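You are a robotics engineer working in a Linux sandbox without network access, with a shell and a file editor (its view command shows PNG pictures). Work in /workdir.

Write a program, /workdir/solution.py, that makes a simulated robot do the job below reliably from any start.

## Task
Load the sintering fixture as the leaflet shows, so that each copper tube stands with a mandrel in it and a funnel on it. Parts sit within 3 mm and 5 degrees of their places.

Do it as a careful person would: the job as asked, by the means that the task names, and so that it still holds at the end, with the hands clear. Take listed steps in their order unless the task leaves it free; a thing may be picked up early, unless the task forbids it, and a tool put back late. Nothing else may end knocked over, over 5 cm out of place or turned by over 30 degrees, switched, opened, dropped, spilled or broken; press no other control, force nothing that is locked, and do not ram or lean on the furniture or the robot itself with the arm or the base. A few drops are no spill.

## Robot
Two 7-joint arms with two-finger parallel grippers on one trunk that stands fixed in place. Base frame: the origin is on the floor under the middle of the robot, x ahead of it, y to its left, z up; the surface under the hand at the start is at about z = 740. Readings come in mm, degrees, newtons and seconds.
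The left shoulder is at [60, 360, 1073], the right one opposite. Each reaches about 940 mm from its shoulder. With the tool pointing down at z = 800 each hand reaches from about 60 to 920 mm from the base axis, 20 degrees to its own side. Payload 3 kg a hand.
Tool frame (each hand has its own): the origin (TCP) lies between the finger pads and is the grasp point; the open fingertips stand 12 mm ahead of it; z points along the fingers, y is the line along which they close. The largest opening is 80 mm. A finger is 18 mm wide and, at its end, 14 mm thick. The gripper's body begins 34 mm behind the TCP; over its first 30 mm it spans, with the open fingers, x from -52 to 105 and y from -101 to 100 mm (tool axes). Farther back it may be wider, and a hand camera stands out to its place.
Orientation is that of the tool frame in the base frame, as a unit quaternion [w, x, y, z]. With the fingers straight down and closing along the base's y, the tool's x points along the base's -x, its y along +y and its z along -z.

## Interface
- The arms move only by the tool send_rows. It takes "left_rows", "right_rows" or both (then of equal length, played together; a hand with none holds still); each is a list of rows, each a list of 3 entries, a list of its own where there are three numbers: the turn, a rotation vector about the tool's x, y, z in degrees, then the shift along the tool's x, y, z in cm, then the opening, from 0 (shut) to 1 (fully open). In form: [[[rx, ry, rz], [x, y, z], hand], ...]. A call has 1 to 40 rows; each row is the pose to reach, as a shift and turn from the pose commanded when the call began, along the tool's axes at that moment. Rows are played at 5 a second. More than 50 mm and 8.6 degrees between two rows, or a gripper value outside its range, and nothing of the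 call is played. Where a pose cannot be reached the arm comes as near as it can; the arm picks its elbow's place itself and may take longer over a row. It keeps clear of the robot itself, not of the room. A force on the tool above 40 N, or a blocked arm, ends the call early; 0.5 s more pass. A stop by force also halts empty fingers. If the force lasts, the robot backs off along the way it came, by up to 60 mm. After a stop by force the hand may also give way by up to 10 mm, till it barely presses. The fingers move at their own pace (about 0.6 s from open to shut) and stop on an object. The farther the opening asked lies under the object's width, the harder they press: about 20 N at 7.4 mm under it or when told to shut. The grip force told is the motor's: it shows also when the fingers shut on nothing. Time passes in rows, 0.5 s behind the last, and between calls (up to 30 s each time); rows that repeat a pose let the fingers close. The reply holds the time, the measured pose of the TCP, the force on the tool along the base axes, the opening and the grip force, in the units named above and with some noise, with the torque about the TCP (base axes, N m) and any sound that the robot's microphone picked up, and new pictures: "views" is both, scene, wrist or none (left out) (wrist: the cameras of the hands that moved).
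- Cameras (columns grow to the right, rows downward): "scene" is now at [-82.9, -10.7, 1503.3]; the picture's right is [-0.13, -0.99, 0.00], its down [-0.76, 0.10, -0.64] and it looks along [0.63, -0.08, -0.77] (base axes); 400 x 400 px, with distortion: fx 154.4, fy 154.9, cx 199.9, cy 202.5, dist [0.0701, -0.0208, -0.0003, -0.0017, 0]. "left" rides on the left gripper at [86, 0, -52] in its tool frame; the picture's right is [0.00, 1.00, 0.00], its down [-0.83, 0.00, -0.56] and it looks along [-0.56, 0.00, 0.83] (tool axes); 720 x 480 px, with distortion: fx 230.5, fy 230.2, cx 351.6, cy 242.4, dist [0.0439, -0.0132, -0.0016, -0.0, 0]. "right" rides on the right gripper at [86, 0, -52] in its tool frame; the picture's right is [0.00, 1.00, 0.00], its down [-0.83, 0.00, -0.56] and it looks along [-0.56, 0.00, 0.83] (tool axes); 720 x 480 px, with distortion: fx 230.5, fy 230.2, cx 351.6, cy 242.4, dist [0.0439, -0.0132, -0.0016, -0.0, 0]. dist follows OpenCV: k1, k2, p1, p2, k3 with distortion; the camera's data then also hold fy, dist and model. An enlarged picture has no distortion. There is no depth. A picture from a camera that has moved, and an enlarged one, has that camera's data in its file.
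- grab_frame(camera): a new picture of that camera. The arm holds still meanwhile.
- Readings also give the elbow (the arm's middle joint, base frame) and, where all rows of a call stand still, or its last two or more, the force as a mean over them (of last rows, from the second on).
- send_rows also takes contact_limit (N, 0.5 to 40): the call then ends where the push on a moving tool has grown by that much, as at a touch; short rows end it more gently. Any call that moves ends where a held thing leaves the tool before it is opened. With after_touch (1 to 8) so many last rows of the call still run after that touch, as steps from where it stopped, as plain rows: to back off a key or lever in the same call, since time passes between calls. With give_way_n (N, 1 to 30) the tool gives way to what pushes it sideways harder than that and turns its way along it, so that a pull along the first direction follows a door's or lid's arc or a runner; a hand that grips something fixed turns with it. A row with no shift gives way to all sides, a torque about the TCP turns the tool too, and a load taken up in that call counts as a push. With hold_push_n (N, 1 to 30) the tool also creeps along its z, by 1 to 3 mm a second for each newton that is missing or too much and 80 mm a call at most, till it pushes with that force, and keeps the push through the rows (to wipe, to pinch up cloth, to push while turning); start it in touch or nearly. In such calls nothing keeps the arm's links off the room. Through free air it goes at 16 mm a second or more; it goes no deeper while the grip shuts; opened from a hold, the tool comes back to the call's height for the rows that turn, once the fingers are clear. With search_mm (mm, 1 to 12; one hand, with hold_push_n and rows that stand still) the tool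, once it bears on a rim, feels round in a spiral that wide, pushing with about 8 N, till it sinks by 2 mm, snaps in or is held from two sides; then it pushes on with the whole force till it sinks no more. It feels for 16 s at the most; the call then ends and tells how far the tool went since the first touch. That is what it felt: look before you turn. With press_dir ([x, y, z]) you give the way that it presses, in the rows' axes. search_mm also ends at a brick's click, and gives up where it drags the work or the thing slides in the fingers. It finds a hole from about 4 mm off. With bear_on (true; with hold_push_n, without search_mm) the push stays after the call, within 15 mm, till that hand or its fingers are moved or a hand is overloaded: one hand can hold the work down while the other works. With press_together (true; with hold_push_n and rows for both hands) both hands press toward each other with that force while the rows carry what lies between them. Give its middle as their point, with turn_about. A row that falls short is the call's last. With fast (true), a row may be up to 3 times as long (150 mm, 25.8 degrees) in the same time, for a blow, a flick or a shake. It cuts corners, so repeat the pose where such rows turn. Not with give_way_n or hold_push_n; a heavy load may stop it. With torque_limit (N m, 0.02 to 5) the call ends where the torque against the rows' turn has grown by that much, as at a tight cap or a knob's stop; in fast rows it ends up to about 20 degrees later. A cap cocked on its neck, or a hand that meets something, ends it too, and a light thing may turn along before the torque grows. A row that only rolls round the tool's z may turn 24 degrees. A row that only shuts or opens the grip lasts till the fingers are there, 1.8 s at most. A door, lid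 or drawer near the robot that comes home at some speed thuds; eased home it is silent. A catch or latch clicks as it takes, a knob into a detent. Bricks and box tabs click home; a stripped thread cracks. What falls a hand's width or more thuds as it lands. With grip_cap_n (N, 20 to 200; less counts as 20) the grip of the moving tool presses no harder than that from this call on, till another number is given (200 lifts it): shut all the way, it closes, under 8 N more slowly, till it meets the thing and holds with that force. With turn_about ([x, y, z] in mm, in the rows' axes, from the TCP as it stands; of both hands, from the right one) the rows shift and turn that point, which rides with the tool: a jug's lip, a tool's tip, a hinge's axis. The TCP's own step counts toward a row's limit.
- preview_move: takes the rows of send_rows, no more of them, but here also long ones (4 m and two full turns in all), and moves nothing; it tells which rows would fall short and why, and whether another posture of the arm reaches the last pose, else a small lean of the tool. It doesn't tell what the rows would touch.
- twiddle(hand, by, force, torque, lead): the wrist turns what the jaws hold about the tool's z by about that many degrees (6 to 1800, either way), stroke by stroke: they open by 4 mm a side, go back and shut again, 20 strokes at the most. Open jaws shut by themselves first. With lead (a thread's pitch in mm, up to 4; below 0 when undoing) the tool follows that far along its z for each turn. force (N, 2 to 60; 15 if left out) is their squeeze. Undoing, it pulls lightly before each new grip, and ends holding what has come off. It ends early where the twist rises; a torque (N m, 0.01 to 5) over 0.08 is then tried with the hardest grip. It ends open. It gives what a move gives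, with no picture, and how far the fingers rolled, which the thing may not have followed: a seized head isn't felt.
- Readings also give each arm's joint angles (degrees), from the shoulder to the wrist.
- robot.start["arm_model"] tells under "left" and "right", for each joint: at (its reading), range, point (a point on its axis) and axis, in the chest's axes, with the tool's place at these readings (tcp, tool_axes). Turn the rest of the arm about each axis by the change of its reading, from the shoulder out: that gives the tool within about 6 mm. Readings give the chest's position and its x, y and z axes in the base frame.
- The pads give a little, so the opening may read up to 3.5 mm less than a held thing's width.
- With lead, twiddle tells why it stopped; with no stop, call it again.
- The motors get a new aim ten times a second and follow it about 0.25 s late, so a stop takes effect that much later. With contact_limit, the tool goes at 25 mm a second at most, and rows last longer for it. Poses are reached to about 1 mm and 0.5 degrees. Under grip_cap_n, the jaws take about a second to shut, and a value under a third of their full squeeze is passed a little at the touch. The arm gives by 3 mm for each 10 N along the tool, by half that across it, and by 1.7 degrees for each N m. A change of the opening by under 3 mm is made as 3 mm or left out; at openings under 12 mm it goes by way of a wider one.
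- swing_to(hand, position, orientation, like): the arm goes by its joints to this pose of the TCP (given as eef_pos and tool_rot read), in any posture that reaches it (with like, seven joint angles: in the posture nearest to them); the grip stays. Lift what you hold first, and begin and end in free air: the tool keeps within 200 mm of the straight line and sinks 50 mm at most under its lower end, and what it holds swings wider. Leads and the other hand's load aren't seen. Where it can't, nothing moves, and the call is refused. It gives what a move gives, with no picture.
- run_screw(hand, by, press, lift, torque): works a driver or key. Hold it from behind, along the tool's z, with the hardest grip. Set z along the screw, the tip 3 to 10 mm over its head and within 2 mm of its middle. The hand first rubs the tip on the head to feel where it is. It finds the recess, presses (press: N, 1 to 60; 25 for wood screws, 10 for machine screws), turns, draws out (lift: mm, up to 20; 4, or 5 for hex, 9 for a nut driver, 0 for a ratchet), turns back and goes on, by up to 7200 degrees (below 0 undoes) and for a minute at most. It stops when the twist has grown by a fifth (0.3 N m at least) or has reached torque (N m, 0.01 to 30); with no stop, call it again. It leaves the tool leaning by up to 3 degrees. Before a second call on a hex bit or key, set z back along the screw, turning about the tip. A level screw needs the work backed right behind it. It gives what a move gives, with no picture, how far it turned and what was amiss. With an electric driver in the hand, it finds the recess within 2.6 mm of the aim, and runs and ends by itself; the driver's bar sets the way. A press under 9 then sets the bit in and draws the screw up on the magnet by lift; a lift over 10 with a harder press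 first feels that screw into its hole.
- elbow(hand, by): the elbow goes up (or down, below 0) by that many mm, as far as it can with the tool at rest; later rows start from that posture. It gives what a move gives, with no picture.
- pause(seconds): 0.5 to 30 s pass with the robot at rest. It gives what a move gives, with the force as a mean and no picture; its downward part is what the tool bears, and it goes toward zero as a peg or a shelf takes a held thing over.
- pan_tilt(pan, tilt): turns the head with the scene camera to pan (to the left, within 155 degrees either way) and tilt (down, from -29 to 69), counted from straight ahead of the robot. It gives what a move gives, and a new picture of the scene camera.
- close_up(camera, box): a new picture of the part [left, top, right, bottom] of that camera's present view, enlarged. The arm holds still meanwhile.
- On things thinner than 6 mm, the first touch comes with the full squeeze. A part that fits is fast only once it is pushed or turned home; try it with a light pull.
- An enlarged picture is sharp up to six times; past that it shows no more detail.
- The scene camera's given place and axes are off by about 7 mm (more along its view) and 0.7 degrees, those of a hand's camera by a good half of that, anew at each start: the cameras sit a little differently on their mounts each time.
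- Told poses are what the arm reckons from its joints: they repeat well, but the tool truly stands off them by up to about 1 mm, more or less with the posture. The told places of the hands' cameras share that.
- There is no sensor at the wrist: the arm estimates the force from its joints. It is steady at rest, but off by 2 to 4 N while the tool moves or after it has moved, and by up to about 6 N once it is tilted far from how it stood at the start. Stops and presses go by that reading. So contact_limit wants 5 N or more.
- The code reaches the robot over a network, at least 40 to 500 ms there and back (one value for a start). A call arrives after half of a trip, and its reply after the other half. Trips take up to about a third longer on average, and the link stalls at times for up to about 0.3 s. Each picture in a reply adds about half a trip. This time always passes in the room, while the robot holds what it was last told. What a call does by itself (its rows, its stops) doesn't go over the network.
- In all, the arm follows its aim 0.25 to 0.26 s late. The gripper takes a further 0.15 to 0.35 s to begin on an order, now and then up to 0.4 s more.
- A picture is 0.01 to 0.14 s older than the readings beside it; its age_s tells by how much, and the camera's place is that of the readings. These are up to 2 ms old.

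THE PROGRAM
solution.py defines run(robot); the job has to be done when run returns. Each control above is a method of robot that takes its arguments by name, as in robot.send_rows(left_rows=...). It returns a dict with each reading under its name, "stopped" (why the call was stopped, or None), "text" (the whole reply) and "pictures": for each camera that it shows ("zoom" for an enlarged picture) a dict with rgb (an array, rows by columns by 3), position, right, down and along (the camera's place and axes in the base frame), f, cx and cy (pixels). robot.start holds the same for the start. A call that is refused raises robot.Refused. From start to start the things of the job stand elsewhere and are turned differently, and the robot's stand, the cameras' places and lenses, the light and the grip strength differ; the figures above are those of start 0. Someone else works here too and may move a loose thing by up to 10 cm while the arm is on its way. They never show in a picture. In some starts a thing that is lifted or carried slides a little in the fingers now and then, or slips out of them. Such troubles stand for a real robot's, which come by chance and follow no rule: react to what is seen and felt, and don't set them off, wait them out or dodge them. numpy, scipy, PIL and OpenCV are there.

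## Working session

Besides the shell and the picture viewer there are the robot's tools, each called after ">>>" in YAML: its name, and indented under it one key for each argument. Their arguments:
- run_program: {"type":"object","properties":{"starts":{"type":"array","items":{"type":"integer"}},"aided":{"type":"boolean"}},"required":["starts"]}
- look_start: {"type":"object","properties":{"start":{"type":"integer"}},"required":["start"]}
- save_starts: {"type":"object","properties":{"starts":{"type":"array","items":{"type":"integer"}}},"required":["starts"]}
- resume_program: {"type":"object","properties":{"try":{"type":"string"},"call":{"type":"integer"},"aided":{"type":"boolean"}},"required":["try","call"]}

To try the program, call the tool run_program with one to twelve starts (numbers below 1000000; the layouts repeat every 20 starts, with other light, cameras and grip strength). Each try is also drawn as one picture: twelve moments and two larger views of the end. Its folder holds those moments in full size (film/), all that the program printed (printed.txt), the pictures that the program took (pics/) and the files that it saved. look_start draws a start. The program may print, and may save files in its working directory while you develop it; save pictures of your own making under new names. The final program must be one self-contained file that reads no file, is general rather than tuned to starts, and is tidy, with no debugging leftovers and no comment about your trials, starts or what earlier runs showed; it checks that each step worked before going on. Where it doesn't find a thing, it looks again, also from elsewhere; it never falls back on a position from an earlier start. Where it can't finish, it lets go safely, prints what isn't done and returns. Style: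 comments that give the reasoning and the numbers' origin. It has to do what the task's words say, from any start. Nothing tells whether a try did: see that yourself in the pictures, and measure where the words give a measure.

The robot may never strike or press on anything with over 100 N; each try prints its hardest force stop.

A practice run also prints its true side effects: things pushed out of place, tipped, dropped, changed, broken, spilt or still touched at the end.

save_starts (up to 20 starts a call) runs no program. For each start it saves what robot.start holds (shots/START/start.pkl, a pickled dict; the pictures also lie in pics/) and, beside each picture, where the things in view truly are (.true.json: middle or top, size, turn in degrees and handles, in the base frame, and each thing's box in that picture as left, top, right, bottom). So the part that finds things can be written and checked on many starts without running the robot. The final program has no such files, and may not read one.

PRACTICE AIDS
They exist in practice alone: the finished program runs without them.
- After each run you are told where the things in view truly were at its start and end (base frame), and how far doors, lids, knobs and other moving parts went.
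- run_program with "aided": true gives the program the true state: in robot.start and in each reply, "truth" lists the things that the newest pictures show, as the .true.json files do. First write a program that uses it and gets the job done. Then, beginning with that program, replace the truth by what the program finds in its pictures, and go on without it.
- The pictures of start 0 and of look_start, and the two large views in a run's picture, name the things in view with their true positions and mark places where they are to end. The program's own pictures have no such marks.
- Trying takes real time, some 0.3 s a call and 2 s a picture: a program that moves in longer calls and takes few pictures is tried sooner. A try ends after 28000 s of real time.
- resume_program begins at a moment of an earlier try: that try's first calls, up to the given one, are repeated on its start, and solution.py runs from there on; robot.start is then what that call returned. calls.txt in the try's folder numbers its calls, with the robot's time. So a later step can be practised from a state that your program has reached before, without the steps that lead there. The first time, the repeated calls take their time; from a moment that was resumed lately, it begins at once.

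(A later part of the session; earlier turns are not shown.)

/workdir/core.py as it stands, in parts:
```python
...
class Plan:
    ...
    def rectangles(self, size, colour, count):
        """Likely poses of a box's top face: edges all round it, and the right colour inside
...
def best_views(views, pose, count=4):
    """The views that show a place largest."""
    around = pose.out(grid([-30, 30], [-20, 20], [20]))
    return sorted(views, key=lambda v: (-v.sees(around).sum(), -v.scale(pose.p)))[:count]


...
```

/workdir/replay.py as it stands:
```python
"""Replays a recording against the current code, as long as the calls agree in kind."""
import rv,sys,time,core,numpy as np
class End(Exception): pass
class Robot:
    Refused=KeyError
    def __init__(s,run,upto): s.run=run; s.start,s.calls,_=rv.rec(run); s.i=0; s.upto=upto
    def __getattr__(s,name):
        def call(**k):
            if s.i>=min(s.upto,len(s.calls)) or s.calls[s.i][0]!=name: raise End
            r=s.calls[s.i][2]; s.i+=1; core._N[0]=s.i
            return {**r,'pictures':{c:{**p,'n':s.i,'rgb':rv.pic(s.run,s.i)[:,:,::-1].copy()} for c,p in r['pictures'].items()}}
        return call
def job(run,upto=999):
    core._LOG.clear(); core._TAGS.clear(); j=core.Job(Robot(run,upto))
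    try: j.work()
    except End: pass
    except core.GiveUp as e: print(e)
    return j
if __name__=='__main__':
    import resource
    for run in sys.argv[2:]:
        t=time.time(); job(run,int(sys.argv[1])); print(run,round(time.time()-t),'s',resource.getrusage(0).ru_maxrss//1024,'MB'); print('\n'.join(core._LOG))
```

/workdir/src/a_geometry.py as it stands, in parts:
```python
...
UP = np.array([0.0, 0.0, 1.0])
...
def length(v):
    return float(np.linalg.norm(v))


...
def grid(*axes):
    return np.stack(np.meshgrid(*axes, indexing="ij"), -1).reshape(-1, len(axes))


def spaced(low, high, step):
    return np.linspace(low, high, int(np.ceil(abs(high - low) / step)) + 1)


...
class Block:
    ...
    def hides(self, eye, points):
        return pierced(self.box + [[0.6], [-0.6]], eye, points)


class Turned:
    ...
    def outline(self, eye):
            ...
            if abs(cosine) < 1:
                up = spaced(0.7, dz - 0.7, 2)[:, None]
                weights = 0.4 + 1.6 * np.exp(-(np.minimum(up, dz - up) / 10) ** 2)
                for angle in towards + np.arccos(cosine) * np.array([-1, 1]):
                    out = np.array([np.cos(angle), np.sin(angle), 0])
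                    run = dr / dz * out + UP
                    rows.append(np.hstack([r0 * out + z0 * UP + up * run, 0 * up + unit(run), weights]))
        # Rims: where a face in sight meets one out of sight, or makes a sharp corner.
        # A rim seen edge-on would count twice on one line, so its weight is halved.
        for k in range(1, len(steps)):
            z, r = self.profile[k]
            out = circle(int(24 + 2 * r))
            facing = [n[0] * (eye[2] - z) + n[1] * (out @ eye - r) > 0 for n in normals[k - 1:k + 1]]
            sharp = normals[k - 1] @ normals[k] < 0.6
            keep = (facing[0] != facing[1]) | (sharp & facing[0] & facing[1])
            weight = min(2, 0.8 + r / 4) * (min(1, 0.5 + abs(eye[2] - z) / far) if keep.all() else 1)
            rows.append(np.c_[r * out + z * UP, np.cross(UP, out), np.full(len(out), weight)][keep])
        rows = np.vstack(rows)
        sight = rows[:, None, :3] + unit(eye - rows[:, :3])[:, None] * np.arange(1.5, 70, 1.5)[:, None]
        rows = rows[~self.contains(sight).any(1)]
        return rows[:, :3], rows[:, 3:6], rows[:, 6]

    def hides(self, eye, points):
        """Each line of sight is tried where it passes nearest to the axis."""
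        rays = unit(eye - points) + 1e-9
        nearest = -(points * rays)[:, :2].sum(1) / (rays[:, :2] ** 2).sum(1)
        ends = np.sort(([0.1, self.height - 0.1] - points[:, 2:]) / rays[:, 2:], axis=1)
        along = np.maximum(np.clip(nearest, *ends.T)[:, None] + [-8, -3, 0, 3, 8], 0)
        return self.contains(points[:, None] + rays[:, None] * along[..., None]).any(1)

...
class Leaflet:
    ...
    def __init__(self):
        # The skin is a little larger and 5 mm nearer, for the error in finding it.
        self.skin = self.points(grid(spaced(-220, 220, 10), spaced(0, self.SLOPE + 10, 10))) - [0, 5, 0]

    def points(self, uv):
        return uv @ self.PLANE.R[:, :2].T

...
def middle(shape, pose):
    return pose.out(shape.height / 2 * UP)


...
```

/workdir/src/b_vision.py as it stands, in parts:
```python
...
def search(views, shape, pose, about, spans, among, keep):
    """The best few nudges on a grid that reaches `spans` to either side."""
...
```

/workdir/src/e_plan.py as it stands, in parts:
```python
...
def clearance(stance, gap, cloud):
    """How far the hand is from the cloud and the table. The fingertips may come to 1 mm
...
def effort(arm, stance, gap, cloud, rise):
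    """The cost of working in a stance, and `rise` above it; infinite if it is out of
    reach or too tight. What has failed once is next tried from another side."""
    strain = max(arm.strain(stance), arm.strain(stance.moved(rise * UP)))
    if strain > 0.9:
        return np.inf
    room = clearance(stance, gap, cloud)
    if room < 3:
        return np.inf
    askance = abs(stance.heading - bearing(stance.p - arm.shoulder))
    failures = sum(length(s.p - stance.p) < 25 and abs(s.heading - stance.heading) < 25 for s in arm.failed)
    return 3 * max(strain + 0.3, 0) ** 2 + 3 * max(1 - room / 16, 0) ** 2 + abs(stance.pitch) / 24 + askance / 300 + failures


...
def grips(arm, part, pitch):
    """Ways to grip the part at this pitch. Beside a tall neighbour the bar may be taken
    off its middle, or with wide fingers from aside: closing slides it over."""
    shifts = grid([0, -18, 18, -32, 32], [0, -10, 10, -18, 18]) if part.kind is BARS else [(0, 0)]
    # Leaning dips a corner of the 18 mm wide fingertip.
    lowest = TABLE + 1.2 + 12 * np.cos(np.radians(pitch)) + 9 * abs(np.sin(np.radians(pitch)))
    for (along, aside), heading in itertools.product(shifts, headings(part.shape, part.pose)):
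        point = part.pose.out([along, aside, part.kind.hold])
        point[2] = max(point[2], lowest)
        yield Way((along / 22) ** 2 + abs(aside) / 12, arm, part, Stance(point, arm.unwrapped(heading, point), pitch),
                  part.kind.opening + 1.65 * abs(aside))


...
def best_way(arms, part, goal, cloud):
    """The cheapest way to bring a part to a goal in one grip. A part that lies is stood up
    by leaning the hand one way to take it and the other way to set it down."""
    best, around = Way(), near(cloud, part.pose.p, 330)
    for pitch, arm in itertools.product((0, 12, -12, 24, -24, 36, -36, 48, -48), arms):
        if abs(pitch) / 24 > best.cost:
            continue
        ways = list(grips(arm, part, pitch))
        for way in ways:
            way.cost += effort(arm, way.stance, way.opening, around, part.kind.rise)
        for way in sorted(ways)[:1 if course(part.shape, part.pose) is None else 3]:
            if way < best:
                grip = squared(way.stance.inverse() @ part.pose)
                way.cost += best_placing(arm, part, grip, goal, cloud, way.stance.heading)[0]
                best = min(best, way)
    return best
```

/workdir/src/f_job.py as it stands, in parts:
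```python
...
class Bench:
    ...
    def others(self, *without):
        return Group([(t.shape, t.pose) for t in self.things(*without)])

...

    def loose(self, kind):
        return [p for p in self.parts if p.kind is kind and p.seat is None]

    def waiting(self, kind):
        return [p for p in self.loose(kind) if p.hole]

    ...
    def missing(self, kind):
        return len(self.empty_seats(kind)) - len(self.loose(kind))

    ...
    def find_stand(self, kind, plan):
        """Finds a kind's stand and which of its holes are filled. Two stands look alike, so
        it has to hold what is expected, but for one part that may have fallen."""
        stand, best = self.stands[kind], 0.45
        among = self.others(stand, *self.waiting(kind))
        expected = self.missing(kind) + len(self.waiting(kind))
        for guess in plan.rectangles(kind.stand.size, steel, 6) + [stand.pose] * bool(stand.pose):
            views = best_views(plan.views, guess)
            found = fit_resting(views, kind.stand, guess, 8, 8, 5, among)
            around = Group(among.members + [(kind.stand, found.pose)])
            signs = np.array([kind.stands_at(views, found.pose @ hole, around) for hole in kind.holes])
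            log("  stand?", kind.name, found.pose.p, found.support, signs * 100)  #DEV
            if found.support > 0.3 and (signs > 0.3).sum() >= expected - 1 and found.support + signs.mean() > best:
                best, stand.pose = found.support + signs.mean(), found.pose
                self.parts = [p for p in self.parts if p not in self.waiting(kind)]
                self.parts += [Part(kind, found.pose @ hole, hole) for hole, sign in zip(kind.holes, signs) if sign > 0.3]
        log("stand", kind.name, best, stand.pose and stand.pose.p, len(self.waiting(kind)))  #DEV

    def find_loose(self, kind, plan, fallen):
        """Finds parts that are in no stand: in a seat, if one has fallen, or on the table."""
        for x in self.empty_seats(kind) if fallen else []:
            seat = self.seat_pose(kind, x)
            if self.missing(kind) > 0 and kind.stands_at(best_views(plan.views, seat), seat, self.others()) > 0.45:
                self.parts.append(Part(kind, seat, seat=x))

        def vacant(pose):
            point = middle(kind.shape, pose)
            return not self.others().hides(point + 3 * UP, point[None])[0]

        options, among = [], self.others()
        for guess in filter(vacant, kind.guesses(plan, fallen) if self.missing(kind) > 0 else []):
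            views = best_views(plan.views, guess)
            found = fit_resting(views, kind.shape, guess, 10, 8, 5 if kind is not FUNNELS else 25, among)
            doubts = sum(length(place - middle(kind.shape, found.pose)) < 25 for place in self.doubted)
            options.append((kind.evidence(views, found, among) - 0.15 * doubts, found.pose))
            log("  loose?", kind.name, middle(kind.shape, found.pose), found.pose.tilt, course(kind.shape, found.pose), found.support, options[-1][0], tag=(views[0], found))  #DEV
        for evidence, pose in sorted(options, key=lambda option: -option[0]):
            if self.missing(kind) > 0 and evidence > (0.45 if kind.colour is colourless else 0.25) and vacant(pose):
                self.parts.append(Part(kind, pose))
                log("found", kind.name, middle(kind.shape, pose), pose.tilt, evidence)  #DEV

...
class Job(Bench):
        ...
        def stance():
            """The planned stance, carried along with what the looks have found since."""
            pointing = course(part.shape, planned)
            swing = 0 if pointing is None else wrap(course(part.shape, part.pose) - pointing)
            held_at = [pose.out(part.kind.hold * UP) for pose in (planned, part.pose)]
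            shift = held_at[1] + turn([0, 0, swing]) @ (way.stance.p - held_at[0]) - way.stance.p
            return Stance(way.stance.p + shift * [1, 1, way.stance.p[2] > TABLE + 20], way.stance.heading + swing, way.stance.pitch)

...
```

View /workdir/v.png

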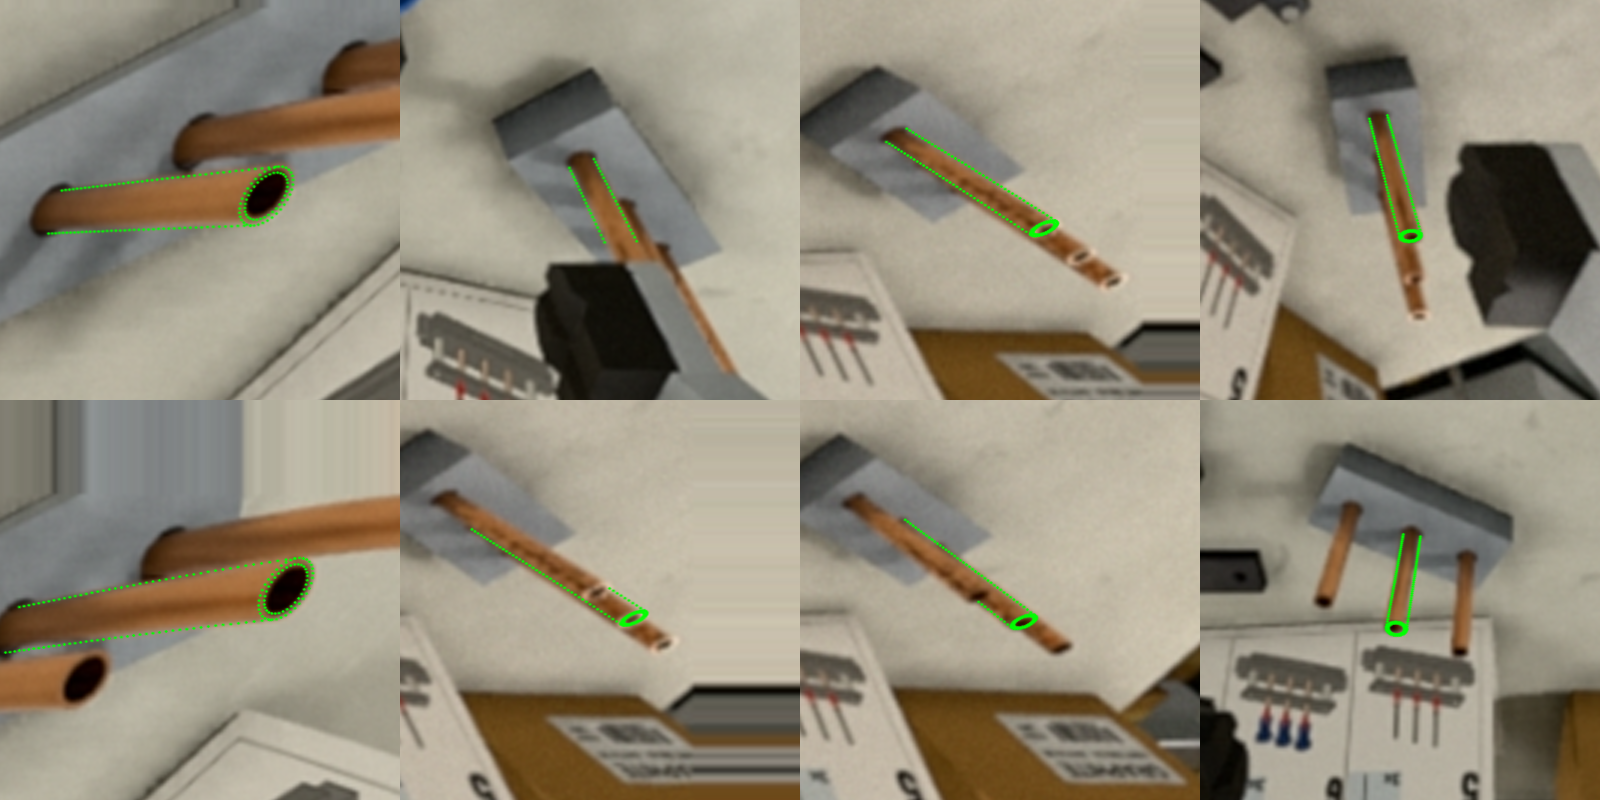

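```bash
cd /workdir; python - <<'E'
import re
def sub(f,a,b):
    s=open(f).read(); assert s.count(a)==1,(f,a,s.count(a)); open(f,'w').write(s.replace(a,b))
sub('src/a_geometry.py','''        # A rim seen edge-on would count twice on one line, so its weight is halved.
''','''        # A rim seen edge-on would count twice on one line, so its weight is halved; from
        # over 200 mm away it is only a few pixels across, and counts ever less.
''')
sub('src/a_geometry.py','''            rows.append(np.c_[r * out + z * UP, np.cross(UP, out), np.full(len(out), weight)][keep])''',
'''            weight *= min(1, 200 / length(eye - z * UP)) ** 2
            rows.append(np.c_[r * out + z * UP, np.cross(UP, out), np.full(len(out), weight)][keep])''')
sub('src/a_geometry.py','''        # The skin is a little larger and 5 mm nearer, for the error in finding it.
        self.skin = self.points(grid(spaced(-220, 220, 10), spaced(0, self.SLOPE + 10, 10))) - [0, 5, 0]''',
'''        # The skin is a little larger and 3 mm nearer, for the error in finding it.
        self.skin = self.points(grid(spaced(-220, 220, 10), spaced(0, self.SLOPE + 10, 10))) - [0, 3, 0]''')
sub('src/e_plan.py','''    shifts = grid([0, -18, 18, -32, 32], [0, -10, 10, -18, 18]) if part.kind is BARS else [(0, 0)]''',
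'''    shifts = grid([0, -18, 18, -32, 32], [0, -4, 4, -8, 8, -13, 13, -18, 18]) if part.kind is BARS else [(0, 0)]''')
sub('src/e_plan.py','''                  part.kind.opening + 1.65 * abs(aside))''','''                  max(part.kind.opening, part.kind.width + 2 * abs(aside) + 8))''')
sub('src/e_plan.py','''        if abs(pitch) / 24 > best.cost:
            continue
        ways = list(grips(arm, part, pitch))
''','''        ways = [way for way in grips(arm, part, pitch) if way.cost + abs(pitch) / 24 < best.cost]
''')
sub('src/e_plan.py','''    room = clearance(stance, gap, cloud)
    if room < 3:
        return np.inf
''','''    room = clearance(stance, gap, cloud)
    if room < 1.5:
        return np.inf
''')
sub('src/e_plan.py','''    return 3 * max(strain + 0.3, 0) ** 2 + 3 * max(1 - room / 16, 0) ** 2 + abs(stance.pitch) / 24 + askance / 300 + failures''',
'''    tight = 3 * max(1 - room / 16, 0) ** 2 + 2 * max(4 - room, 0)
    return 3 * max(strain + 0.3, 0) ** 2 + tight + abs(stance.pitch) / 24 + askance / 300 + failures''')
sub('src/f_job.py','''    def loose(self, kind):''','''    def vacant(self, point, *without):
        return not self.others(*without).hides(point + 3 * UP, point[None])[0]

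    def loose(self, kind):''')
sub('src/f_job.py','''        among = self.others(stand, *self.waiting(kind))
        expected = self.missing(kind) + len(self.waiting(kind))
        for guess in plan.rectangles(kind.stand.size, steel, 6) + [stand.pose] * bool(stand.pose):
            views = best_views(plan.views, guess)
''','''        among = self.others(stand, *self.waiting(kind))
        expected = self.missing(kind) + len(self.waiting(kind))
        guesses = [g for g in plan.rectangles(kind.stand.size, steel, 8) if self.vacant(g.p + 15 * UP, stand, *self.waiting(kind))]
        for guess in guesses[:5] + [stand.pose] * bool(stand.pose):
            views = best_views(plan.views, guess)
''')
sub('src/f_job.py','''
        def vacant(pose):
            point = middle(kind.shape, pose)
            return not self.others().hides(point + 3 * UP, point[None])[0]

        options, among = [], self.others()
        for guess in filter(vacant, kind.guesses(plan, fallen) if self.missing(kind) > 0 else []):
''','''        options, among = [], self.others()
        for guess in [g for g in kind.guesses(plan, fallen) if self.missing(kind) > 0 and self.vacant(middle(kind.shape, g))]:
''')
sub('src/f_job.py','''            if self.missing(kind) > 0 and evidence > (0.45 if kind.colour is colourless else 0.25) and vacant(pose):''',
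'''            sure = evidence > (0.45 if kind.colour is colourless else 0.25)
            if sure and self.missing(kind) > 0 and self.vacant(middle(kind.shape, pose)):''')
E
sh build.sh; (python replay.py 40 011_start3 011_start0 011_start1 011_start12 011_start15 011_start2 > /tmp/r1.txt 2>&1 &) ; python replay.py 40 011_start4 011_start5 011_start6 011_start7 011_start8 011_start9 > /tmp/r2.txt 2>&1; sleep 15; cat /tmp/r1.txt /tmp/r2.txt | python -c "
import sys,re
for l in sys.stdin:
    l=l.rstrip()
    if 'stand?' in l:
        m=re.search(r'stand\? (\w+) (\[.*?\]) ([\d.]+) \[(.*)\]',l); s=[float(x) for x in m[4].split()]
        if max(s)>28: print('    ?',m[1],m[2],m[3],[round(x) for x in s])
    elif 'loose?' in l or ' cal ' in l or ' base ' in l or ' stand ' in l: pass
    elif 'found' in l: print('   F',l.split()[3],l.split()[-1],end='')
    else: print(l[9:] if l[0]==' ' else l)
"
```

```text
Traceback (most recent call last):
workdir/replay.py", line 22, in <module>
e.time(); job(run,int(sys.argv[1])); print(run,round(time.time()-t),'s',resource.getrusage(0).ru_maxrss//1024,'MB'); print('\n'.join(core._LOG))
          ~~~^^^^^^^^^^^^^^^^^^^^^^
workdir/replay.py", line 14, in job
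_LOG.clear(); core._TAGS.clear(); j=core.Job(Robot(run,upto))
                                             ~~~~~^^^^^^^^^^
workdir/replay.py", line 6, in __init__
_init__(s,run,upto): s.run=run; s.start,s.calls,_=rv.rec(run); s.i=0; s.upto=upto
                                                  ~~~~~~^^^^^
workdir/rv.py", line 4, in rec
ec(run): return pickle.load(open(f'/workdir/runs/{run}/rec.pkl','rb'))
                            ~~~~^^^^^^^^^^^^^^^^^^^^^^^^^^^^^^^^^^^^^
FileNotFoundError: [Errno 2] No such file or directory: '/workdir/runs/011_start4/rec.pkl'
```

```bash
cd /workdir; ls runs/011*/rec.pkl; cat > fr.py <<'E'
import sys,re
for l in sys.stdin:
    l=l.rstrip()
    if 'stand?' in l:
        m=re.search(r'stand\? (\w+) (\[.*?\]) ([\d.]+) \[(.*)\]',l); s=[float(x) for x in m[4].split()]
        if max(s)>28: print('    ?',m[1],m[2],m[3],[round(x) for x in s])
    elif 'loose?' in l or ' cal ' in l or ' base ' in l or ' stand ' in l: pass
    elif 'found' in l: print('   F',l.split()[3],l.split()[-1],end='')
    else: print(l[9:] if l[0]==' ' else l)
E
python replay.py 40 011_start5 011_start6 011_start7 011_start8 > /tmp/r2.txt 2>&1; sleep 60; cat /tmp/r1.txt /tmp/r2.txt | python fr.py
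```

```text
runs/011_start0/rec.pkl
runs/011_start1/rec.pkl
runs/011_start12/rec.pkl
runs/011_start15/rec.pkl
runs/011_start2/rec.pkl
runs/011_start3/rec.pkl
runs/011_start5/rec.pkl
runs/011_start7/rec.pkl
runs/011_start8/rec.pkl
runs/011_start9/rec.pkl
011_start5 30 s 274 MB
 leaflet [888.7 30.9 740.0] -98.85 0.71
    ? tube [701.9 207.7 739.9] 0.66 [61, 58, 58]
    ? tube [688.2 182.2 739.9] 0.44 [8, 27, 40]
    ? mandrel [616.2 -333.7 739.8] 0.68 [70, 73, 73]
    ? mandrel [616.9 -312.8 740.0] 0.49 [54, 37, 33]
    ? mandrel [616.0 -354.3 739.9] 0.44 [17, 30, 30]
    ? post [527.3 79.4 739.8] 0.71 [64, 63]
   F guide 0.79   F funnel 0.48   F funnel 0.44   F funnel 0.40 pick post right 0.26 [527.7 101.4 808.8] 60.00 0.00 32
Traceback (most recent call last):
workdir/replay.py", line 22, in <module>
e.time(); job(run,int(sys.argv[1])); print(run,round(time.time()-t),'s',resource.getrusage(0).ru_maxrss//1024,'MB'); print('\n'.join(core._LOG))
          ~~~^^^^^^^^^^^^^^^^^^^^^^
workdir/replay.py", line 14, in job
_LOG.clear(); core._TAGS.clear(); j=core.Job(Robot(run,upto))
                                             ~~~~~^^^^^^^^^^
workdir/replay.py", line 6, in __init__
_init__(s,run,upto): s.run=run; s.start,s.calls,_=rv.rec(run); s.i=0; s.upto=upto
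                                                  ~~~~~~^^^^^
workdir/rv.py", line 4, in rec
ec(run): return pickle.load(open(f'/workdir/runs/{run}/rec.pkl','rb'))
                            ~~~~^^^^^^^^^^^^^^^^^^^^^^^^^^^^^^^^^^^^^
FileNotFoundError: [Errno 2] No such file or directory: '/workdir/runs/011_start6/rec.pkl'
```

```bash
cd /workdir; python replay.py 40 011_start7 011_start8 011_start9 > /tmp/r2.txt 2>&1; cat /tmp/r1.txt /tmp/r2.txt | python fr.py
```

```text
011_start3 34 s 287 MB
 leaflet [822.4 74.5 740.0] -87.00 0.63
    ? tube [701.0 232.9 739.7] 0.70 [51, 53, 54]
    ? tube [685.7 207.1 739.7] 0.48 [15, 45, 45]
    ? mandrel [563.4 -251.3 739.8] 0.71 [71, 66, 62]
    ? mandrel [565.8 -230.8 740.1] 0.51 [44, 29, 22]
    ? mandrel [561.4 -265.8 740.0] 0.50 [32, 30, 28]
    ? post [502.9 131.3 739.7] 0.67 [61, 58]
   F guide 0.80   F funnel 0.60   F funnel 0.44   F funnel 0.44 shift guide bar 7.16 6.21 [370.0 -80.0 740.0]
 pick post right 0.19 [499.3 109.6 808.7] 45.00 0.00 32
011_start0 33 s 287 MB
 leaflet [726.7 -5.0 739.9] -106.94 0.56
    ? tube [581.7 249.9 740.0] 0.70 [64, 60, 65]
    ? mandrel [492.8 -261.6 739.8] 0.76 [70, 65, 69]
    ? mandrel [490.8 -245.2 739.7] 0.54 [31, 28, 24]
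    ? post [470.4 228.1 740.0] 0.68 [60, 66]
   F guide 0.86   F funnel 0.53   F funnel 0.52   F funnel 0.50 pick post right 0.35 [459.9 247.4 809.0] 90.00 0.00 32
011_start1 30 s 302 MB
 leaflet [888.6 157.3 740.0] -96.00 0.68
    ? tube [732.6 313.5 739.9] 0.67 [64, 62, 64]
    ? mandrel [791.6 -224.1 739.8] 0.67 [65, 72, 73]
    ? post [530.7 243.2 739.9] 0.70 [63, 60]
   F guide 0.85   F funnel 0.52   F funnel 0.48   F funnel 0.47 pick post right 0.41 [527.2 221.5 808.9] 60.00 0.00 32
011_start12 33 s 311 MB
 leaflet [828.8 -7.4 739.9] -92.15 0.65
    ? tube [758.5 262.4 739.8] 0.60 [54, 54, 58]
    ? mandrel [649.0 -224.2 739.7] 0.66 [70, 70, 60]
    ? mandrel [648.2 -204.9 739.9] 0.49 [40, 35, 26]
    ? post [552.6 265.5 740.4] 0.58 [56, 56]
   F guide 0.74   F funnel 0.40   F funnel 0.39   F funnel 0.37 pick post left 2.23 [539.5 283.2 809.4] -30.00 24.00 32
011_start15 35 s 316 MB
 leaflet [833.8 -21.8 739.9] -88.96 0.64
    ? tube [754.3 181.5 740.0] 0.70 [50, 51, 46]
    ? mandrel [749.2 -304.3 739.8] 0.71 [74, 75, 74]
    ? mandrel [738.2 183.2 740.0] 0.38 [29, 27, 10]
    ? post [581.0 229.7 739.6] 0.64 [57, 50]
   F guide 0.74   F funnel 0.43   F funnel 0.41   F funnel 0.38 pick post left 1.37 [583.9 251.5 808.6] -60.00 12.00 32
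011_start2 30 s 316 MB
 leaflet [839.2 -168.3 740.0] -84.04 0.67
    ? tube [703.0 74.7 739.9] 0.71 [54, 54, 52]
    ? mandrel [636.0 -444.7 739.9] 0.68 [78, 80, 72]
    ? post [523.6 156.1 740.0] 0.67 [54, 58]
   F guide 0.74   F funnel 0.49   F funnel 0.44   F funnel 0.43 pick post right 0.19 [521.5 178.0 809.0] 60.00 0.00 32
011_start7 32 s 274 MB
 leaflet [844.5 151.4 740.0] -86.94 0.67
    ? tube [719.7 313.3 739.5] 0.63 [63, 67, 65]
    ? mandrel [690.1 -184.0 739.7] 0.74 [73, 80, 76]
    ? mandrel [685.7 -163.4 739.9] 0.52 [29, 33, 16]
    ? mandrel [694.6 -206.1 739.9] 0.45 [24, 30, 35]
    ? post [584.6 313.3 739.9] 0.63 [59, 55]
   F guide 0.83   F funnel 0.58   F funnel 0.53   F funnel 0.52 pick post left 1.19 [578.6 334.4 808.9] -45.00 12.00 32
011_start8 33 s 286 MB
 leaflet [803.6 -92.1 740.0] -92.31 0.69
    ? tube [690.6 160.9 739.8] 0.65 [51, 54, 65]
    ? mandrel [618.1 -339.1 740.1] 0.78 [80, 73, 75]
    ? mandrel [605.9 -316.8 740.0] 0.53 [29, 22, 26]
    ? post [549.8 146.4 739.5] 0.65 [53, 55]
   F guide 0.83   F funnel 0.54   F funnel 0.52   F funnel 0.44 pick post right 0.35 [538.6 165.3 808.5] 90.00 0.00 32
011_start9 34 s 306 MB
 leaflet [877.3 -76.6 740.0] -96.63 0.65
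    ? tube [751.1 146.1 739.9] 0.71 [51, 52, 49]
    ? mandrel [630.3 -218.3 739.9] 0.68 [77, 66, 64]
    ? mandrel [625.2 -200.7 739.9] 0.52 [36, 32, 17]
    ? post [574.5 238.6 740.0] 0.67 [59, 50]
    ? post [572.0 217.4 739.8] 0.44 [23, 32]
   F guide 0.73   F funnel 0.51   F funnel 0.49   F funnel 0.49 shift funnel 2.37 inf [450.0 0.0 740.0]
 pick funnel right 2.37 [769.2 -5.9 786.1] 15.00 24.00 48
```

>>> run_program:
  starts: [0,2,3,9,12,15]

```text
start 0: the program ran to its end; ended at 517 s after 288 calls; force stops 0; side effects: none; picture: runs/012_start0/film.png
truly, at the start (base frame, mm): ceramic post middle [459.0, 247.0, 792.0], turned -61.0 degrees; ceramic post middle [481.0, 209.0, 792.0], turned -61.0 degrees; guide bar middle [446.0, 21.0, 746.0], turned -93.0 degrees; swaged tube middle [581.0, 294.0, 801.0], turned -90.0 degrees; swaged tube middle [582.0, 250.0, 801.0], turned -90.0 degrees; swaged tube middle [582.0, 206.0, 801.0], turned -90.0 degrees; steel mandrel middle [487.0, -218.0, 813.0], turned -83.0 degrees; steel mandrel middle [493.0, -261.0, 813.0], turned -83.0 degrees; steel mandrel middle [498.0, -305.0, 813.0], turned -83.0 degrees; powder funnel middle [385.0, -179.0, 765.0], turned 0.0 degrees; powder funnel middle [551.0, -445.0, 765.0], turned 131.0 degrees; powder funnel middle [383.0, -349.0, 765.0], turned 141.0 degrees; mandrel stand middle [493.0, -261.0, 755.0], turned -83.0 degrees; tube stand middle [582.0, 250.0, 755.0], turned -90.0 degrees; post stand middle [470.0, 228.0, 755.0], turned -61.0 degrees; sintering leaflet middle [817.0, -32.0, 873.0], turned -108.0 degrees
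truly, at the end (base frame, mm): ceramic post middle [610.0, -145.0, 791.0], turned -120.0 degrees; ceramic post middle [610.0, 45.0, 791.0], turned -77.0 degrees; guide bar middle [610.0, -50.0, 819.0], turned -90.0 degrees; swaged tube middle [610.0, -98.0, 803.0], turned -120.0 degrees; swaged tube middle [610.0, -50.0, 803.0], turned -90.0 degrees; swaged tube middle [610.0, -2.0, 803.0], turned -90.0 degrees; steel mandrel middle [610.0, -2.0, 823.0], turned -68.0 degrees; steel mandrel middle [609.0, -98.0, 824.0], turned -97.0 degrees; steel mandrel middle [610.0, -51.0, 823.0], turned -52.0 degrees; powder funnel middle [610.0, -2.0, 850.0], turned 11.0 degrees; powder funnel middle [610.0, -50.0, 850.0], turned -155.0 degrees; powder funnel middle [611.0, -98.0, 850.0], turned -144.0 degrees; mandrel stand middle [493.0, -261.0, 755.0], turned -83.0 degrees; post stand middle [470.0, 228.0, 755.0], turned -61.0 degrees
Not finished: a tube no longer looks seated. Not put in: nothing.

start 2: the program ran to its end; ended at 513 s after 287 calls; force stops 0; side effects: none; picture: runs/012_start2/film.png
truly, at the start (base frame, mm): ceramic post middle [521.0, 178.0, 792.0], turned -84.0 degrees; ceramic post middle [525.0, 134.0, 792.0], turned -84.0 degrees; guide bar middle [530.0, -261.0, 746.0], turned 94.0 degrees; swaged tube middle [693.0, 117.0, 801.0], turned -78.0 degrees; swaged tube middle [702.0, 74.0, 801.0], turned -78.0 degrees; swaged tube middle [711.0, 32.0, 801.0], turned -78.0 degrees; steel mandrel middle [638.0, -401.0, 813.0], turned -93.0 degrees; steel mandrel middle [636.0, -444.0, 813.0], turned -93.0 degrees; steel mandrel middle [634.0, -488.0, 813.0], turned -93.0 degrees; powder funnel middle [466.0, 18.0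, 765.0], turned -68.0 degrees; powder funnel middle [718.0, -442.0, 765.0], turned 136.0 degrees; powder funnel middle [436.0, -288.0, 765.0], turned -34.0 degrees; tube stand middle [702.0, 75.0, 755.0], turned -78.0 degrees; post stand middle [523.0, 156.0, 755.0], turned -84.0 degrees; graphite carton middle [985.0, 350.0, 795.0], turned -93.0 degrees; mandrel stand middle [636.0, -444.0, 755.0], turned -93.0 degrees
truly, at the end (base frame, mm): ceramic post middle [660.0, -245.0, 791.0], turned -130.0 degrees; ceramic post middle [660.0, -55.0, 791.0], turned -98.0 degrees; guide bar middle [659.0, -150.0, 819.0], turned 90.0 degrees; swaged tube middle [660.0, -102.0, 803.0], turned -93.0 degrees; swaged tube middle [660.0, -150.0, 803.0], turned -105.0 degrees; swaged tube middle [659.0, -198.0, 803.0], turned -104.0 degrees; steel mandrel middle [658.0, -199.0, 823.0], turned -78.0 degrees; steel mandrel middle [660.0, -151.0, 823.0], turned -33.0 degrees; steel mandrel middle [660.0, -103.0, 824.0], turned -34.0 degrees; powder funnel middle [660.0, -103.0, 850.0], turned -22.0 degrees; powder funnel middle [660.0, -150.0, 850.0], turned -165.0 degrees; powder funnel middle [659.0, -198.0, 850.0], turned -4.0 degrees
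Not finished: a tube no longer looks seated. Not put in: nothing.

start 3: the program ran to its end; ended at 503 s after 272 calls; force stops 0; side effects: none; picture: runs/012_start3/film.png
truly, at the start (base frame, mm): ceramic post middle [505.0, 152.0, 792.0], turned -99.0 degrees; ceramic post middle [498.0, 109.0, 792.0], turned -99.0 degrees; guide bar middle [757.0, 1.0, 746.0], turned 90.0 degrees; swaged tube middle [722.0, 271.0, 801.0], turned -120.0 degrees; swaged tube middle [700.0, 233.0, 801.0], turned -120.0 degrees; swaged tube middle [678.0, 195.0, 801.0], turned -120.0 degrees; steel mandrel middle [568.0, -207.0, 813.0], turned -97.0 degrees; steel mandrel middle [563.0, -251.0, 813.0], turned -97.0 degrees; steel mandrel middle [558.0, -295.0, 813.0], turned -97.0 degrees; powder funnel middle [608.0, 53.0, 765.0], turned 38.0 degrees; powder funnel middle [560.0, -49.0, 765.0], turned -138.0 degrees; powder funnel middle [618.0, -404.0, 765.0], turned -4.0 degrees; post stand middle [502.0, 131.0, 755.0], turned -99.0 degrees; tube stand middle [700.0, 233.0, 755.0], turned -120.0 degrees; mandrel stand middle [563.0, -251.0, 755.0], turned -97.0 degrees
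truly, at the end (base frame, mm): ceramic post middle [660.0, 45.0, 791.0], turned -99.0 degrees; ceramic post middle [660.0, -145.0, 791.0], turned -130.0 degrees; guide bar middle [660.0, -50.0, 819.0], turned 90.0 degrees; swaged tube middle [660.0, -98.0, 803.0], turned -120.0 degrees; swaged tube middle [660.0, -50.0, 803.0], turned -165.0 degrees; swaged tube middle [660.0, -2.0, 803.0], turned -135.0 degrees; steel mandrel middle [659.0, -98.0, 823.0], turned -115.0 degrees; steel mandrel middle [659.0, -51.0, 823.0], turned -114.0 degrees; steel mandrel middle [659.0, -3.0, 823.0], turned -81.0 degrees; powder funnel middle [660.0, -3.0, 850.0], turned -7.0 degrees; powder funnel middle [659.0, -50.0, 850.0], turned -101.0 degrees; powder funnel middle [659.0, -98.0, 850.0], turned 41.0 degrees
Not finished: a tube no longer looks seated. Not put in: nothing.

start 9: the program ran to its end; ended at 507 s after 259 calls; force stops 0; side effects: none; picture: runs/012_start9/film.png
truly, at the start (base frame, mm): ceramic post middle [578.0, 262.0, 792.0], turned -98.0 degrees; ceramic post middle [572.0, 218.0, 792.0], turned -98.0 degrees; guide bar middle [595.0, 44.0, 746.0], turned -78.0 degrees; swaged tube middle [732.0, 186.0, 801.0], turned -64.0 degrees; swaged tube middle [751.0, 147.0, 801.0], turned -64.0 degrees; swaged tube middle [771.0, 107.0, 801.0], turned -64.0 degrees; steel mandrel middle [617.0, -175.0, 813.0], turned -74.0 degrees; steel mandrel middle [629.0, -218.0, 813.0], turned -74.0 degrees; steel mandrel middle [642.0, -260.0, 813.0], turned -74.0 degrees; powder funnel middle [768.0, -6.0, 765.0], turned 129.0 degrees; powder funnel middle [717.0, -236.0, 765.0], turned -151.0 degrees; powder funnel middle [522.0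, -352.0, 765.0], turned 157.0 degrees; post stand middle [575.0, 240.0, 755.0], turned -98.0 degrees; mandrel stand middle [629.0, -218.0, 755.0], turned -74.0 degrees; tube stand middle [751.0, 147.0, 755.0], turned -64.0 degrees
truly, at the end (base frame, mm): ceramic post middle [710.0, 45.0, 791.0], turned -67.0 degrees; ceramic post middle [710.0, -145.0, 791.0], turned 22.0 degrees; guide bar middle [710.0, -51.0, 819.0], turned -90.0 degrees; swaged tube middle [710.0, -2.0, 803.0], turned -77.0 degrees; swaged tube middle [710.0, -50.0, 803.0], turned -64.0 degrees; swaged tube middle [710.0, -98.0, 803.0], turned -64.0 degrees; steel mandrel middle [679.0, -197.0, 744.0], turned 28.0 degrees; steel mandrel middle [710.0, -50.0, 823.0], turned -73.0 degrees; steel mandrel middle [711.0, -3.0, 823.0], turned -103.0 degrees; powder funnel middle [448.0, 0.0, 765.0], turned 144.0 degrees; powder funnel middle [718.0, -236.0, 765.0], turned -151.0 degrees; powder funnel middle [522.0, -352.0, 765.0], turned 157.0 degrees
Not finished: the hand can't get at a mandrel. Not put in: 1 x mandrel, 3 x funnel.

start 12: the program ran to its end; ended at 536 s after 282 calls; force stops 0; side effects: none; picture: runs/012_start12/film.png
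truly, at the start (base frame, mm): ceramic post middle [541.0, 282.0, 792.0], turned -54.0 degrees; ceramic post middle [567.0, 247.0, 792.0], turned -54.0 degrees; guide bar middle [549.0, -220.0, 746.0], turned 89.0 degrees; swaged tube middle [756.0, 304.0, 801.0], turned -87.0 degrees; swaged tube middle [758.0, 260.0, 801.0], turned -87.0 degrees; swaged tube middle [760.0, 216.0, 801.0], turned -87.0 degrees; steel mandrel middle [647.0, -181.0, 813.0], turned -87.0 degrees; steel mandrel middle [649.0, -224.0, 813.0], turned -87.0 degrees; steel mandrel middle [651.0, -268.0, 813.0], turned -87.0 degrees; powder funnel middle [728.0, -317.0, 765.0], turned 48.0 degrees; powder funnel middle [844.0, -335.0, 765.0], turned 80.0 degrees; powder funnel middle [635.0, -349.0, 765.0], turned -120.0 degrees; post stand middle [554.0, 264.0, 755.0], turned -54.0 degrees; mandrel stand middle [649.0, -224.0, 755.0], turned -87.0 degrees; tube stand middle [758.0, 260.0, 755.0], turned -87.0 degrees; sintering leaflet middle [926.0, -12.0, 873.0], turned -91.0 degrees
truly, at the end (base frame, mm): ceramic post middle [710.0, -95.0, 791.0], turned -83.0 degrees; ceramic post middle [710.0, 95.0, 791.0], turned -84.0 degrees; guide bar middle [709.0, 0.0, 819.0], turned 90.0 degrees; swaged tube middle [710.0, -47.0, 803.0], turned -74.0 degrees; swaged tube middle [710.0, 48.0, 803.0], turned -90.0 degrees; swaged tube middle [710.0, 0.0, 803.0], turned -74.0 degrees; steel mandrel middle [709.0, -46.0, 824.0], turned -86.0 degrees; steel mandrel middle [710.0, 1.0, 824.0], turned -102.0 degrees; steel mandrel middle [709.0, 49.0, 823.0], turned -102.0 degrees; powder funnel middle [711.0, 1.0, 850.0], turned 108.0 degrees; powder funnel middle [710.0, -47.0, 850.0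], turned 126.0 degrees; powder funnel middle [710.0, 49.0, 850.0], turned -60.0 degrees
Not finished: a tube no longer looks seated. Not put in: nothing.

start 15: the program ran to its end; ended at 522 s after 271 calls; force stops 0; side effects: none; picture: runs/012_start15/film.png
truly, at the start (base frame, mm): ceramic post middle [584.0, 253.0, 792.0], turned -98.0 degrees; ceramic post middle [578.0, 209.0, 792.0], turned -98.0 degrees; guide bar middle [626.0, -30.0, 746.0], turned 53.0 degrees; swaged tube middle [761.0, 227.0, 801.0], turned -98.0 degrees; swaged tube middle [755.0, 183.0, 801.0], turned -98.0 degrees; swaged tube middle [748.0, 139.0, 801.0], turned -98.0 degrees; steel mandrel middle [748.0, -259.0, 813.0], turned -88.0 degrees; steel mandrel middle [749.0, -303.0, 813.0], turned -88.0 degrees; steel mandrel middle [751.0, -347.0, 813.0], turned -88.0 degrees; powder funnel middle [876.0, -338.0, 765.0], turned 68.0 degrees; powder funnel middle [660.0, -177.0, 765.0], turned -139.0 degrees; powder funnel middle [556.0, -330.0, 765.0], turned -61.0 degrees; post stand middle [581.0, 231.0, 755.0], turned -98.0 degrees; mandrel stand middle [749.0, -303.0, 755.0], turned -88.0 degrees; tube stand middle [755.0, 183.0, 755.0], turned -98.0 degrees
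truly, at the end (base frame, mm): ceramic post middle [760.0, 45.0, 791.0], turned -83.0 degrees; ceramic post middle [760.0, -145.0, 791.0], turned -114.0 degrees; guide bar middle [760.0, -50.0, 819.0], turned 90.0 degrees; swaged tube middle [760.0, -98.0, 803.0], turned -84.0 degrees; swaged tube middle [760.0, -50.0, 803.0], turned -70.0 degrees; swaged tube middle [760.0, -2.0, 803.0], turned -114.0 degrees; steel mandrel middle [760.0, -98.0, 824.0], turned -86.0 degrees; steel mandrel middle [759.0, -50.0, 823.0], turned -103.0 degrees; steel mandrel middle [759.0, -3.0, 823.0], turned -102.0 degrees; powder funnel middle [761.0, -98.0, 850.0], turned 128.0 degrees; powder funnel middle [760.0, -3.0, 850.0], turned -98.0 degrees; powder funnel middle [760.0, -50.0, 850.0], turned -1.0 degrees
Not finished: a tube no longer looks seated. Not put in: nothing.
```

```bash
cd /workdir; grep -v "stand?\|loose?" runs/012_start9/log.txt | cut -c1-170 | tail -90
```

```text
128   234   seat [-0.4 -0.2 -0.1] 0.72
130   244   down 0.19 [0.7 -0.2 0.2] [-0.7 1.3 -1.3]
133   247   check [0.2 -0.7 -0.6] 0.21 0.76 0.76
133   247 pick tube left 2.11 [751.4 146.4 842.9] -30.00 12.00 26
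135   251   still? [751.4 146.4 739.9] 1.00 1.08 0.54
137   253   stand [0.3 -0.1 -0.1] 0.71
137   253   sight 0.69
140   257   steady [0.8 -0.5 -0.1] 1.00 0.69
142   260   grip 11.60 [21.2 0.0 94.9] [-0.7 0.6 -1.2]
143   262  put 0.00 1.57 -30.00 12.63
147   267   hand  [-0.1 -0.1 -0.1] 0.65 [0.1 -0.1 -0.2] 0.66
147   267   seat [-0.7 0.0 -0.2] 0.60
149   277   down -0.12 [0.8 -0.6 -0.1] [-1.1 0.5 -0.8]
152   280   check [0.1 -0.7 -0.5] 0.14 0.77 0.77
152   280 pick tube left 1.35 [732.3 185.8 842.8] -15.00 0.00 26
154   283   still? [751.7 146.3 739.8] 1.00 0.90 0.65
156   285   stand [0.6 -0.2 -0.4] 0.82
156   285   sight 0.89
159   289   steady [1.4 -0.3 -0.1] 0.09 0.83
160   291   grip 11.90 [-0.9 0.0 96.9] [-0.9 0.2 -0.8]
161   293  put 48.00 1.28 -30.00 0.16
165   298   hand  [-0.9 0.0 -0.0] 0.68 [-0.9 0.0 -0.1] 0.68
165   298   seat [-0.5 -0.3 -0.3] 0.58
167   308   down -0.26 [0.6 -0.4 -0.3] [-1.0 1.3 -0.6]
170   311   check [0.1 -0.7 -1.5] 0.38 0.84 0.84
170   311 pick mandrel left 2.09 [618.0 -175.9 865.9] -45.00 12.00 21
172   320   still? [630.3 -218.2 739.9] 0.88 0.95 0.73
172   320   still? [522.5 -354.2 740.0] 1.00 0.91 0.47
172   320   still? [719.4 -238.5 739.7] 1.00 0.77 0.49
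174   321   stand [-0.0 -0.1 -0.2] 0.80
174   321   sight 0.78
177   326   steady [0.6 -0.3 0.3] 0.03 0.69
178   327   grip 7.00 [24.6 -0.0 116.8] [-0.3 2.2 0.1]
179   329  put 48.00 1.49 -30.00 11.98
183   334   hand SLID [-0.4 -0.5 -0.5] 0.58 [13.8 -0.9 -24.5] 0.65
183   334   seat [-0.7 -0.4 -0.6] 0.56
183   334   tube top [0.3 -0.7 -0.0] 0.43
185   343   down 43.22 [0.2 -0.2 43.2] [-2.1 -0.1 0.7]
186   344   down 43.22 [0.2 -0.3 43.2] [-1.8 -0.2 0.6]
187   347  put 48.00 0.89 0.00 5.94
191   352   hand  [-0.8 0.5 -0.1] 0.60 [-0.7 0.5 -0.4] 0.64
191   352   seat [-0.3 -0.3 -0.2] 0.61
191   352   tube top [0.5 -0.1 0.0] 0.61
193   360   down 42.80 [-0.1 -0.5 42.8] [-0.9 -0.1 -0.4]
194   362   down 42.70 [0.1 -0.6 42.7] [-0.3 -0.1 -0.8]
195   365  put 48.00 1.06 -60.00 5.96
199   370   hand SLID [-0.8 -1.0 0.2] 0.58 [-4.5 -0.7 8.2] 0.68
199   370   seat [-0.4 0.0 -0.4] 0.61
199   370   tube top [0.5 -0.2 -0.0] 0.53
201   378   down 51.59 [-0.4 0.5 51.6] [-0.8 1.4 -0.6]
202   380   down 51.39 [-0.2 0.4 51.4] [-0.7 1.0 -0.9]
206   391   down 6.59 [1.0 -0.5 6.6] [-0.9 -0.7 -0.4]
207   392   down 6.49 [0.9 -0.7 6.5] [-0.2 -1.2 -1.4]
209   395 pick mandrel right 2.10 [642.8 -260.4 865.7] 60.00 12.00 21
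210   405 DRIFT left [-2.1 -0.3 -3.6] [0.1 -0.2 -0.2]
212   409   still? [630.3 -218.2 739.7] 1.00 0.97 0.55
212   409   still? [719.4 -238.5 739.7] 1.00 0.90 0.60
212   409   still? [450.0 0.0 740.0] 1.00 0.74 0.69
214   411   stand [-0.4 0.9 0.6] 0.57
214   411   sight 0.66
217   415   steady [-0.1 -0.8 0.5] 0.13 0.73
218   417   grip 7.20 [25.6 -0.0 117.1] [-0.4 0.7 0.3]
219   419  put 48.00 1.47 30.00 12.02
223   424   hand  [0.5 -0.1 0.3] 0.69 [0.5 -0.1 0.4] 0.69
223   424   seat [0.1 -0.7 -0.0] 0.62
223   424   tube top [0.7 -1.1 -0.0] 0.57
226   437   down 0.41 [0.8 -0.2 0.4] [2.6 1.1 -0.5]
229   440   check [-0.0 -0.6 0.8] 0.36 0.79 0.79
229   440 pick mandrel right 1.08 [617.4 -175.2 866.3] 60.00 0.00 21
231   445   still? [629.9 -217.4 740.3] 1.00 1.03 0.58
231   445   still? [719.4 -238.5 739.7] 1.00 0.97 0.56
231   445   still? [450.0 0.0 740.0] 1.00 0.82 0.69
233   447   stand [0.3 -0.7 0.3] 0.57
233   447   sight 0.24
239   456 stand mandrel 1.17 [630.1 -217.9 739.9] 1
239   456 found mandrel [1006.2 -520.6 772.6] 89.41 0.62
239   456 pick mandrel right 0.89 [630.1 -217.9 865.9] 15.00 0.00 21
241   471   still? [630.1 -217.9 739.9] 1.00 0.96 0.72
241   471   still? [719.4 -238.5 739.7] 1.00 0.81 0.58
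243   473   stand [0.1 -0.0 0.5] 0.75
243   473   sight 0.69
246   477   steady [-0.3 0.2 0.2] 0.32 0.70
247   479   grip 6.40 [0.6 0.0 120.2] [0.0 1.5 1.6]
248   481  put 0.00 0.84 15.00 0.42
252   486   hand  [0.5 -0.1 0.0] 0.69 [0.5 -0.1 0.0] 0.69
252   486   seat [-0.0 -0.4 0.1] 0.64
252   486   tube top [-0.1 0.2 -0.0] 0.65
255   499   down -0.18 [-0.1 0.5 -0.2] [0.3 1.8 1.3]
258   502   check [-0.4 0.2 0.7] 0.34 0.77 0.77
258   502 shift mandrel inf inf [450.0 -267.5 743.5]
```

```bash
cd /workdir; for s in 0 2 3 12 15; do echo == $s; grep "last\|SLI\|STOP\|DRIFT\|shift" runs/012_start$s/log.txt | cut -c1-150; done
```

```text
== 0
 59   110 DRIFT right [-1.9 1.7 -1.1] [0.0 -0.1 0.2]
 79   144 DRIFT right [1.9 -0.4 1.0] [-0.0 -0.2 0.3]
106   184 STOP left [583.0 206.8 887.1] stopped in row 4 (left hand): the held thing left the tool; the commanded pose is now the measured one
106   184 SLIPPED [583.0 206.8 887.1] [1.0 0.8 44.0] 0.00 []
152   264 DRIFT left [-1.5 -0.4 1.6] [-0.0 -0.1 -0.1]
161   278 DRIFT left [0.8 -0.1 -2.0] [0.1 0.1 -0.2]
228   407 DRIFT right [2.2 -0.1 0.5] [0.2 -0.1 -0.1]
287   512   last post 0.71
287   512   last post 0.75
287   512   last guide bar 0.80
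287   512   last tube 0.00
== 2
108   177   hand SLID [-0.4 0.0 -0.2] 0.63 [-0.3 0.0 -0.5] 0.66
127   210   hand SLID [0.0 -0.0 -0.2] 0.60 [0.2 -0.0 -0.5] 0.64
153   267 DRIFT left [1.0 1.7 -2.7] [0.2 -0.3 0.3]
219   379 STOP right [466.1 18.5 830.7] stopped in row 5 (right hand): the held thing left the tool; the commanded pose is now the measured one
219   379 SLIPPED [466.1 18.5 830.7] [-0.4 -0.7 44.9] 22.90 []
265   474 DRIFT left [-1.7 -1.1 -0.3] [-0.4 0.1 0.3]
286   508   last post 0.71
286   508   last post 0.69
286   508   last guide bar 0.80
286   508   last tube 0.00
== 3
 40    52 shift guide bar 7.07 6.11 [370.0 -80.0 740.0]
 79   151 DRIFT right [-1.8 1.4 -0.4] [-0.2 -0.3 -0.1]
 91   164   hand SLID [0.4 -0.4 -1.6] 0.66 [0.2 -0.3 -2.7] 0.69
249   462 DRIFT right [-3.0 1.4 -2.6] [-0.2 -0.2 0.3]
271   498   last post 0.70
271   498   last post 0.72
271   498   last guide bar 0.81
271   498   last tube 0.00
== 12
108   201 DRIFT right [2.0 -0.5 0.2] [0.1 0.0 -0.0]
109   206 DRIFT left [-0.3 1.9 -1.0] [-0.1 0.3 -0.1]
281   530   last post 0.64
281   530   last post 0.66
281   530   last guide bar 0.75
281   530   last tube 0.00
== 15
 61   126 DRIFT right [-0.6 -0.4 -3.0] [0.3 0.3 0.2]
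 91   170   hand SLID [0.4 0.4 -0.2] 0.52 [-1.3 0.4 -0.1] 0.55
270   517   last post 0.64
270   517   last post 0.63
270   517   last guide bar 0.73
270   517   last tube 0.00
```

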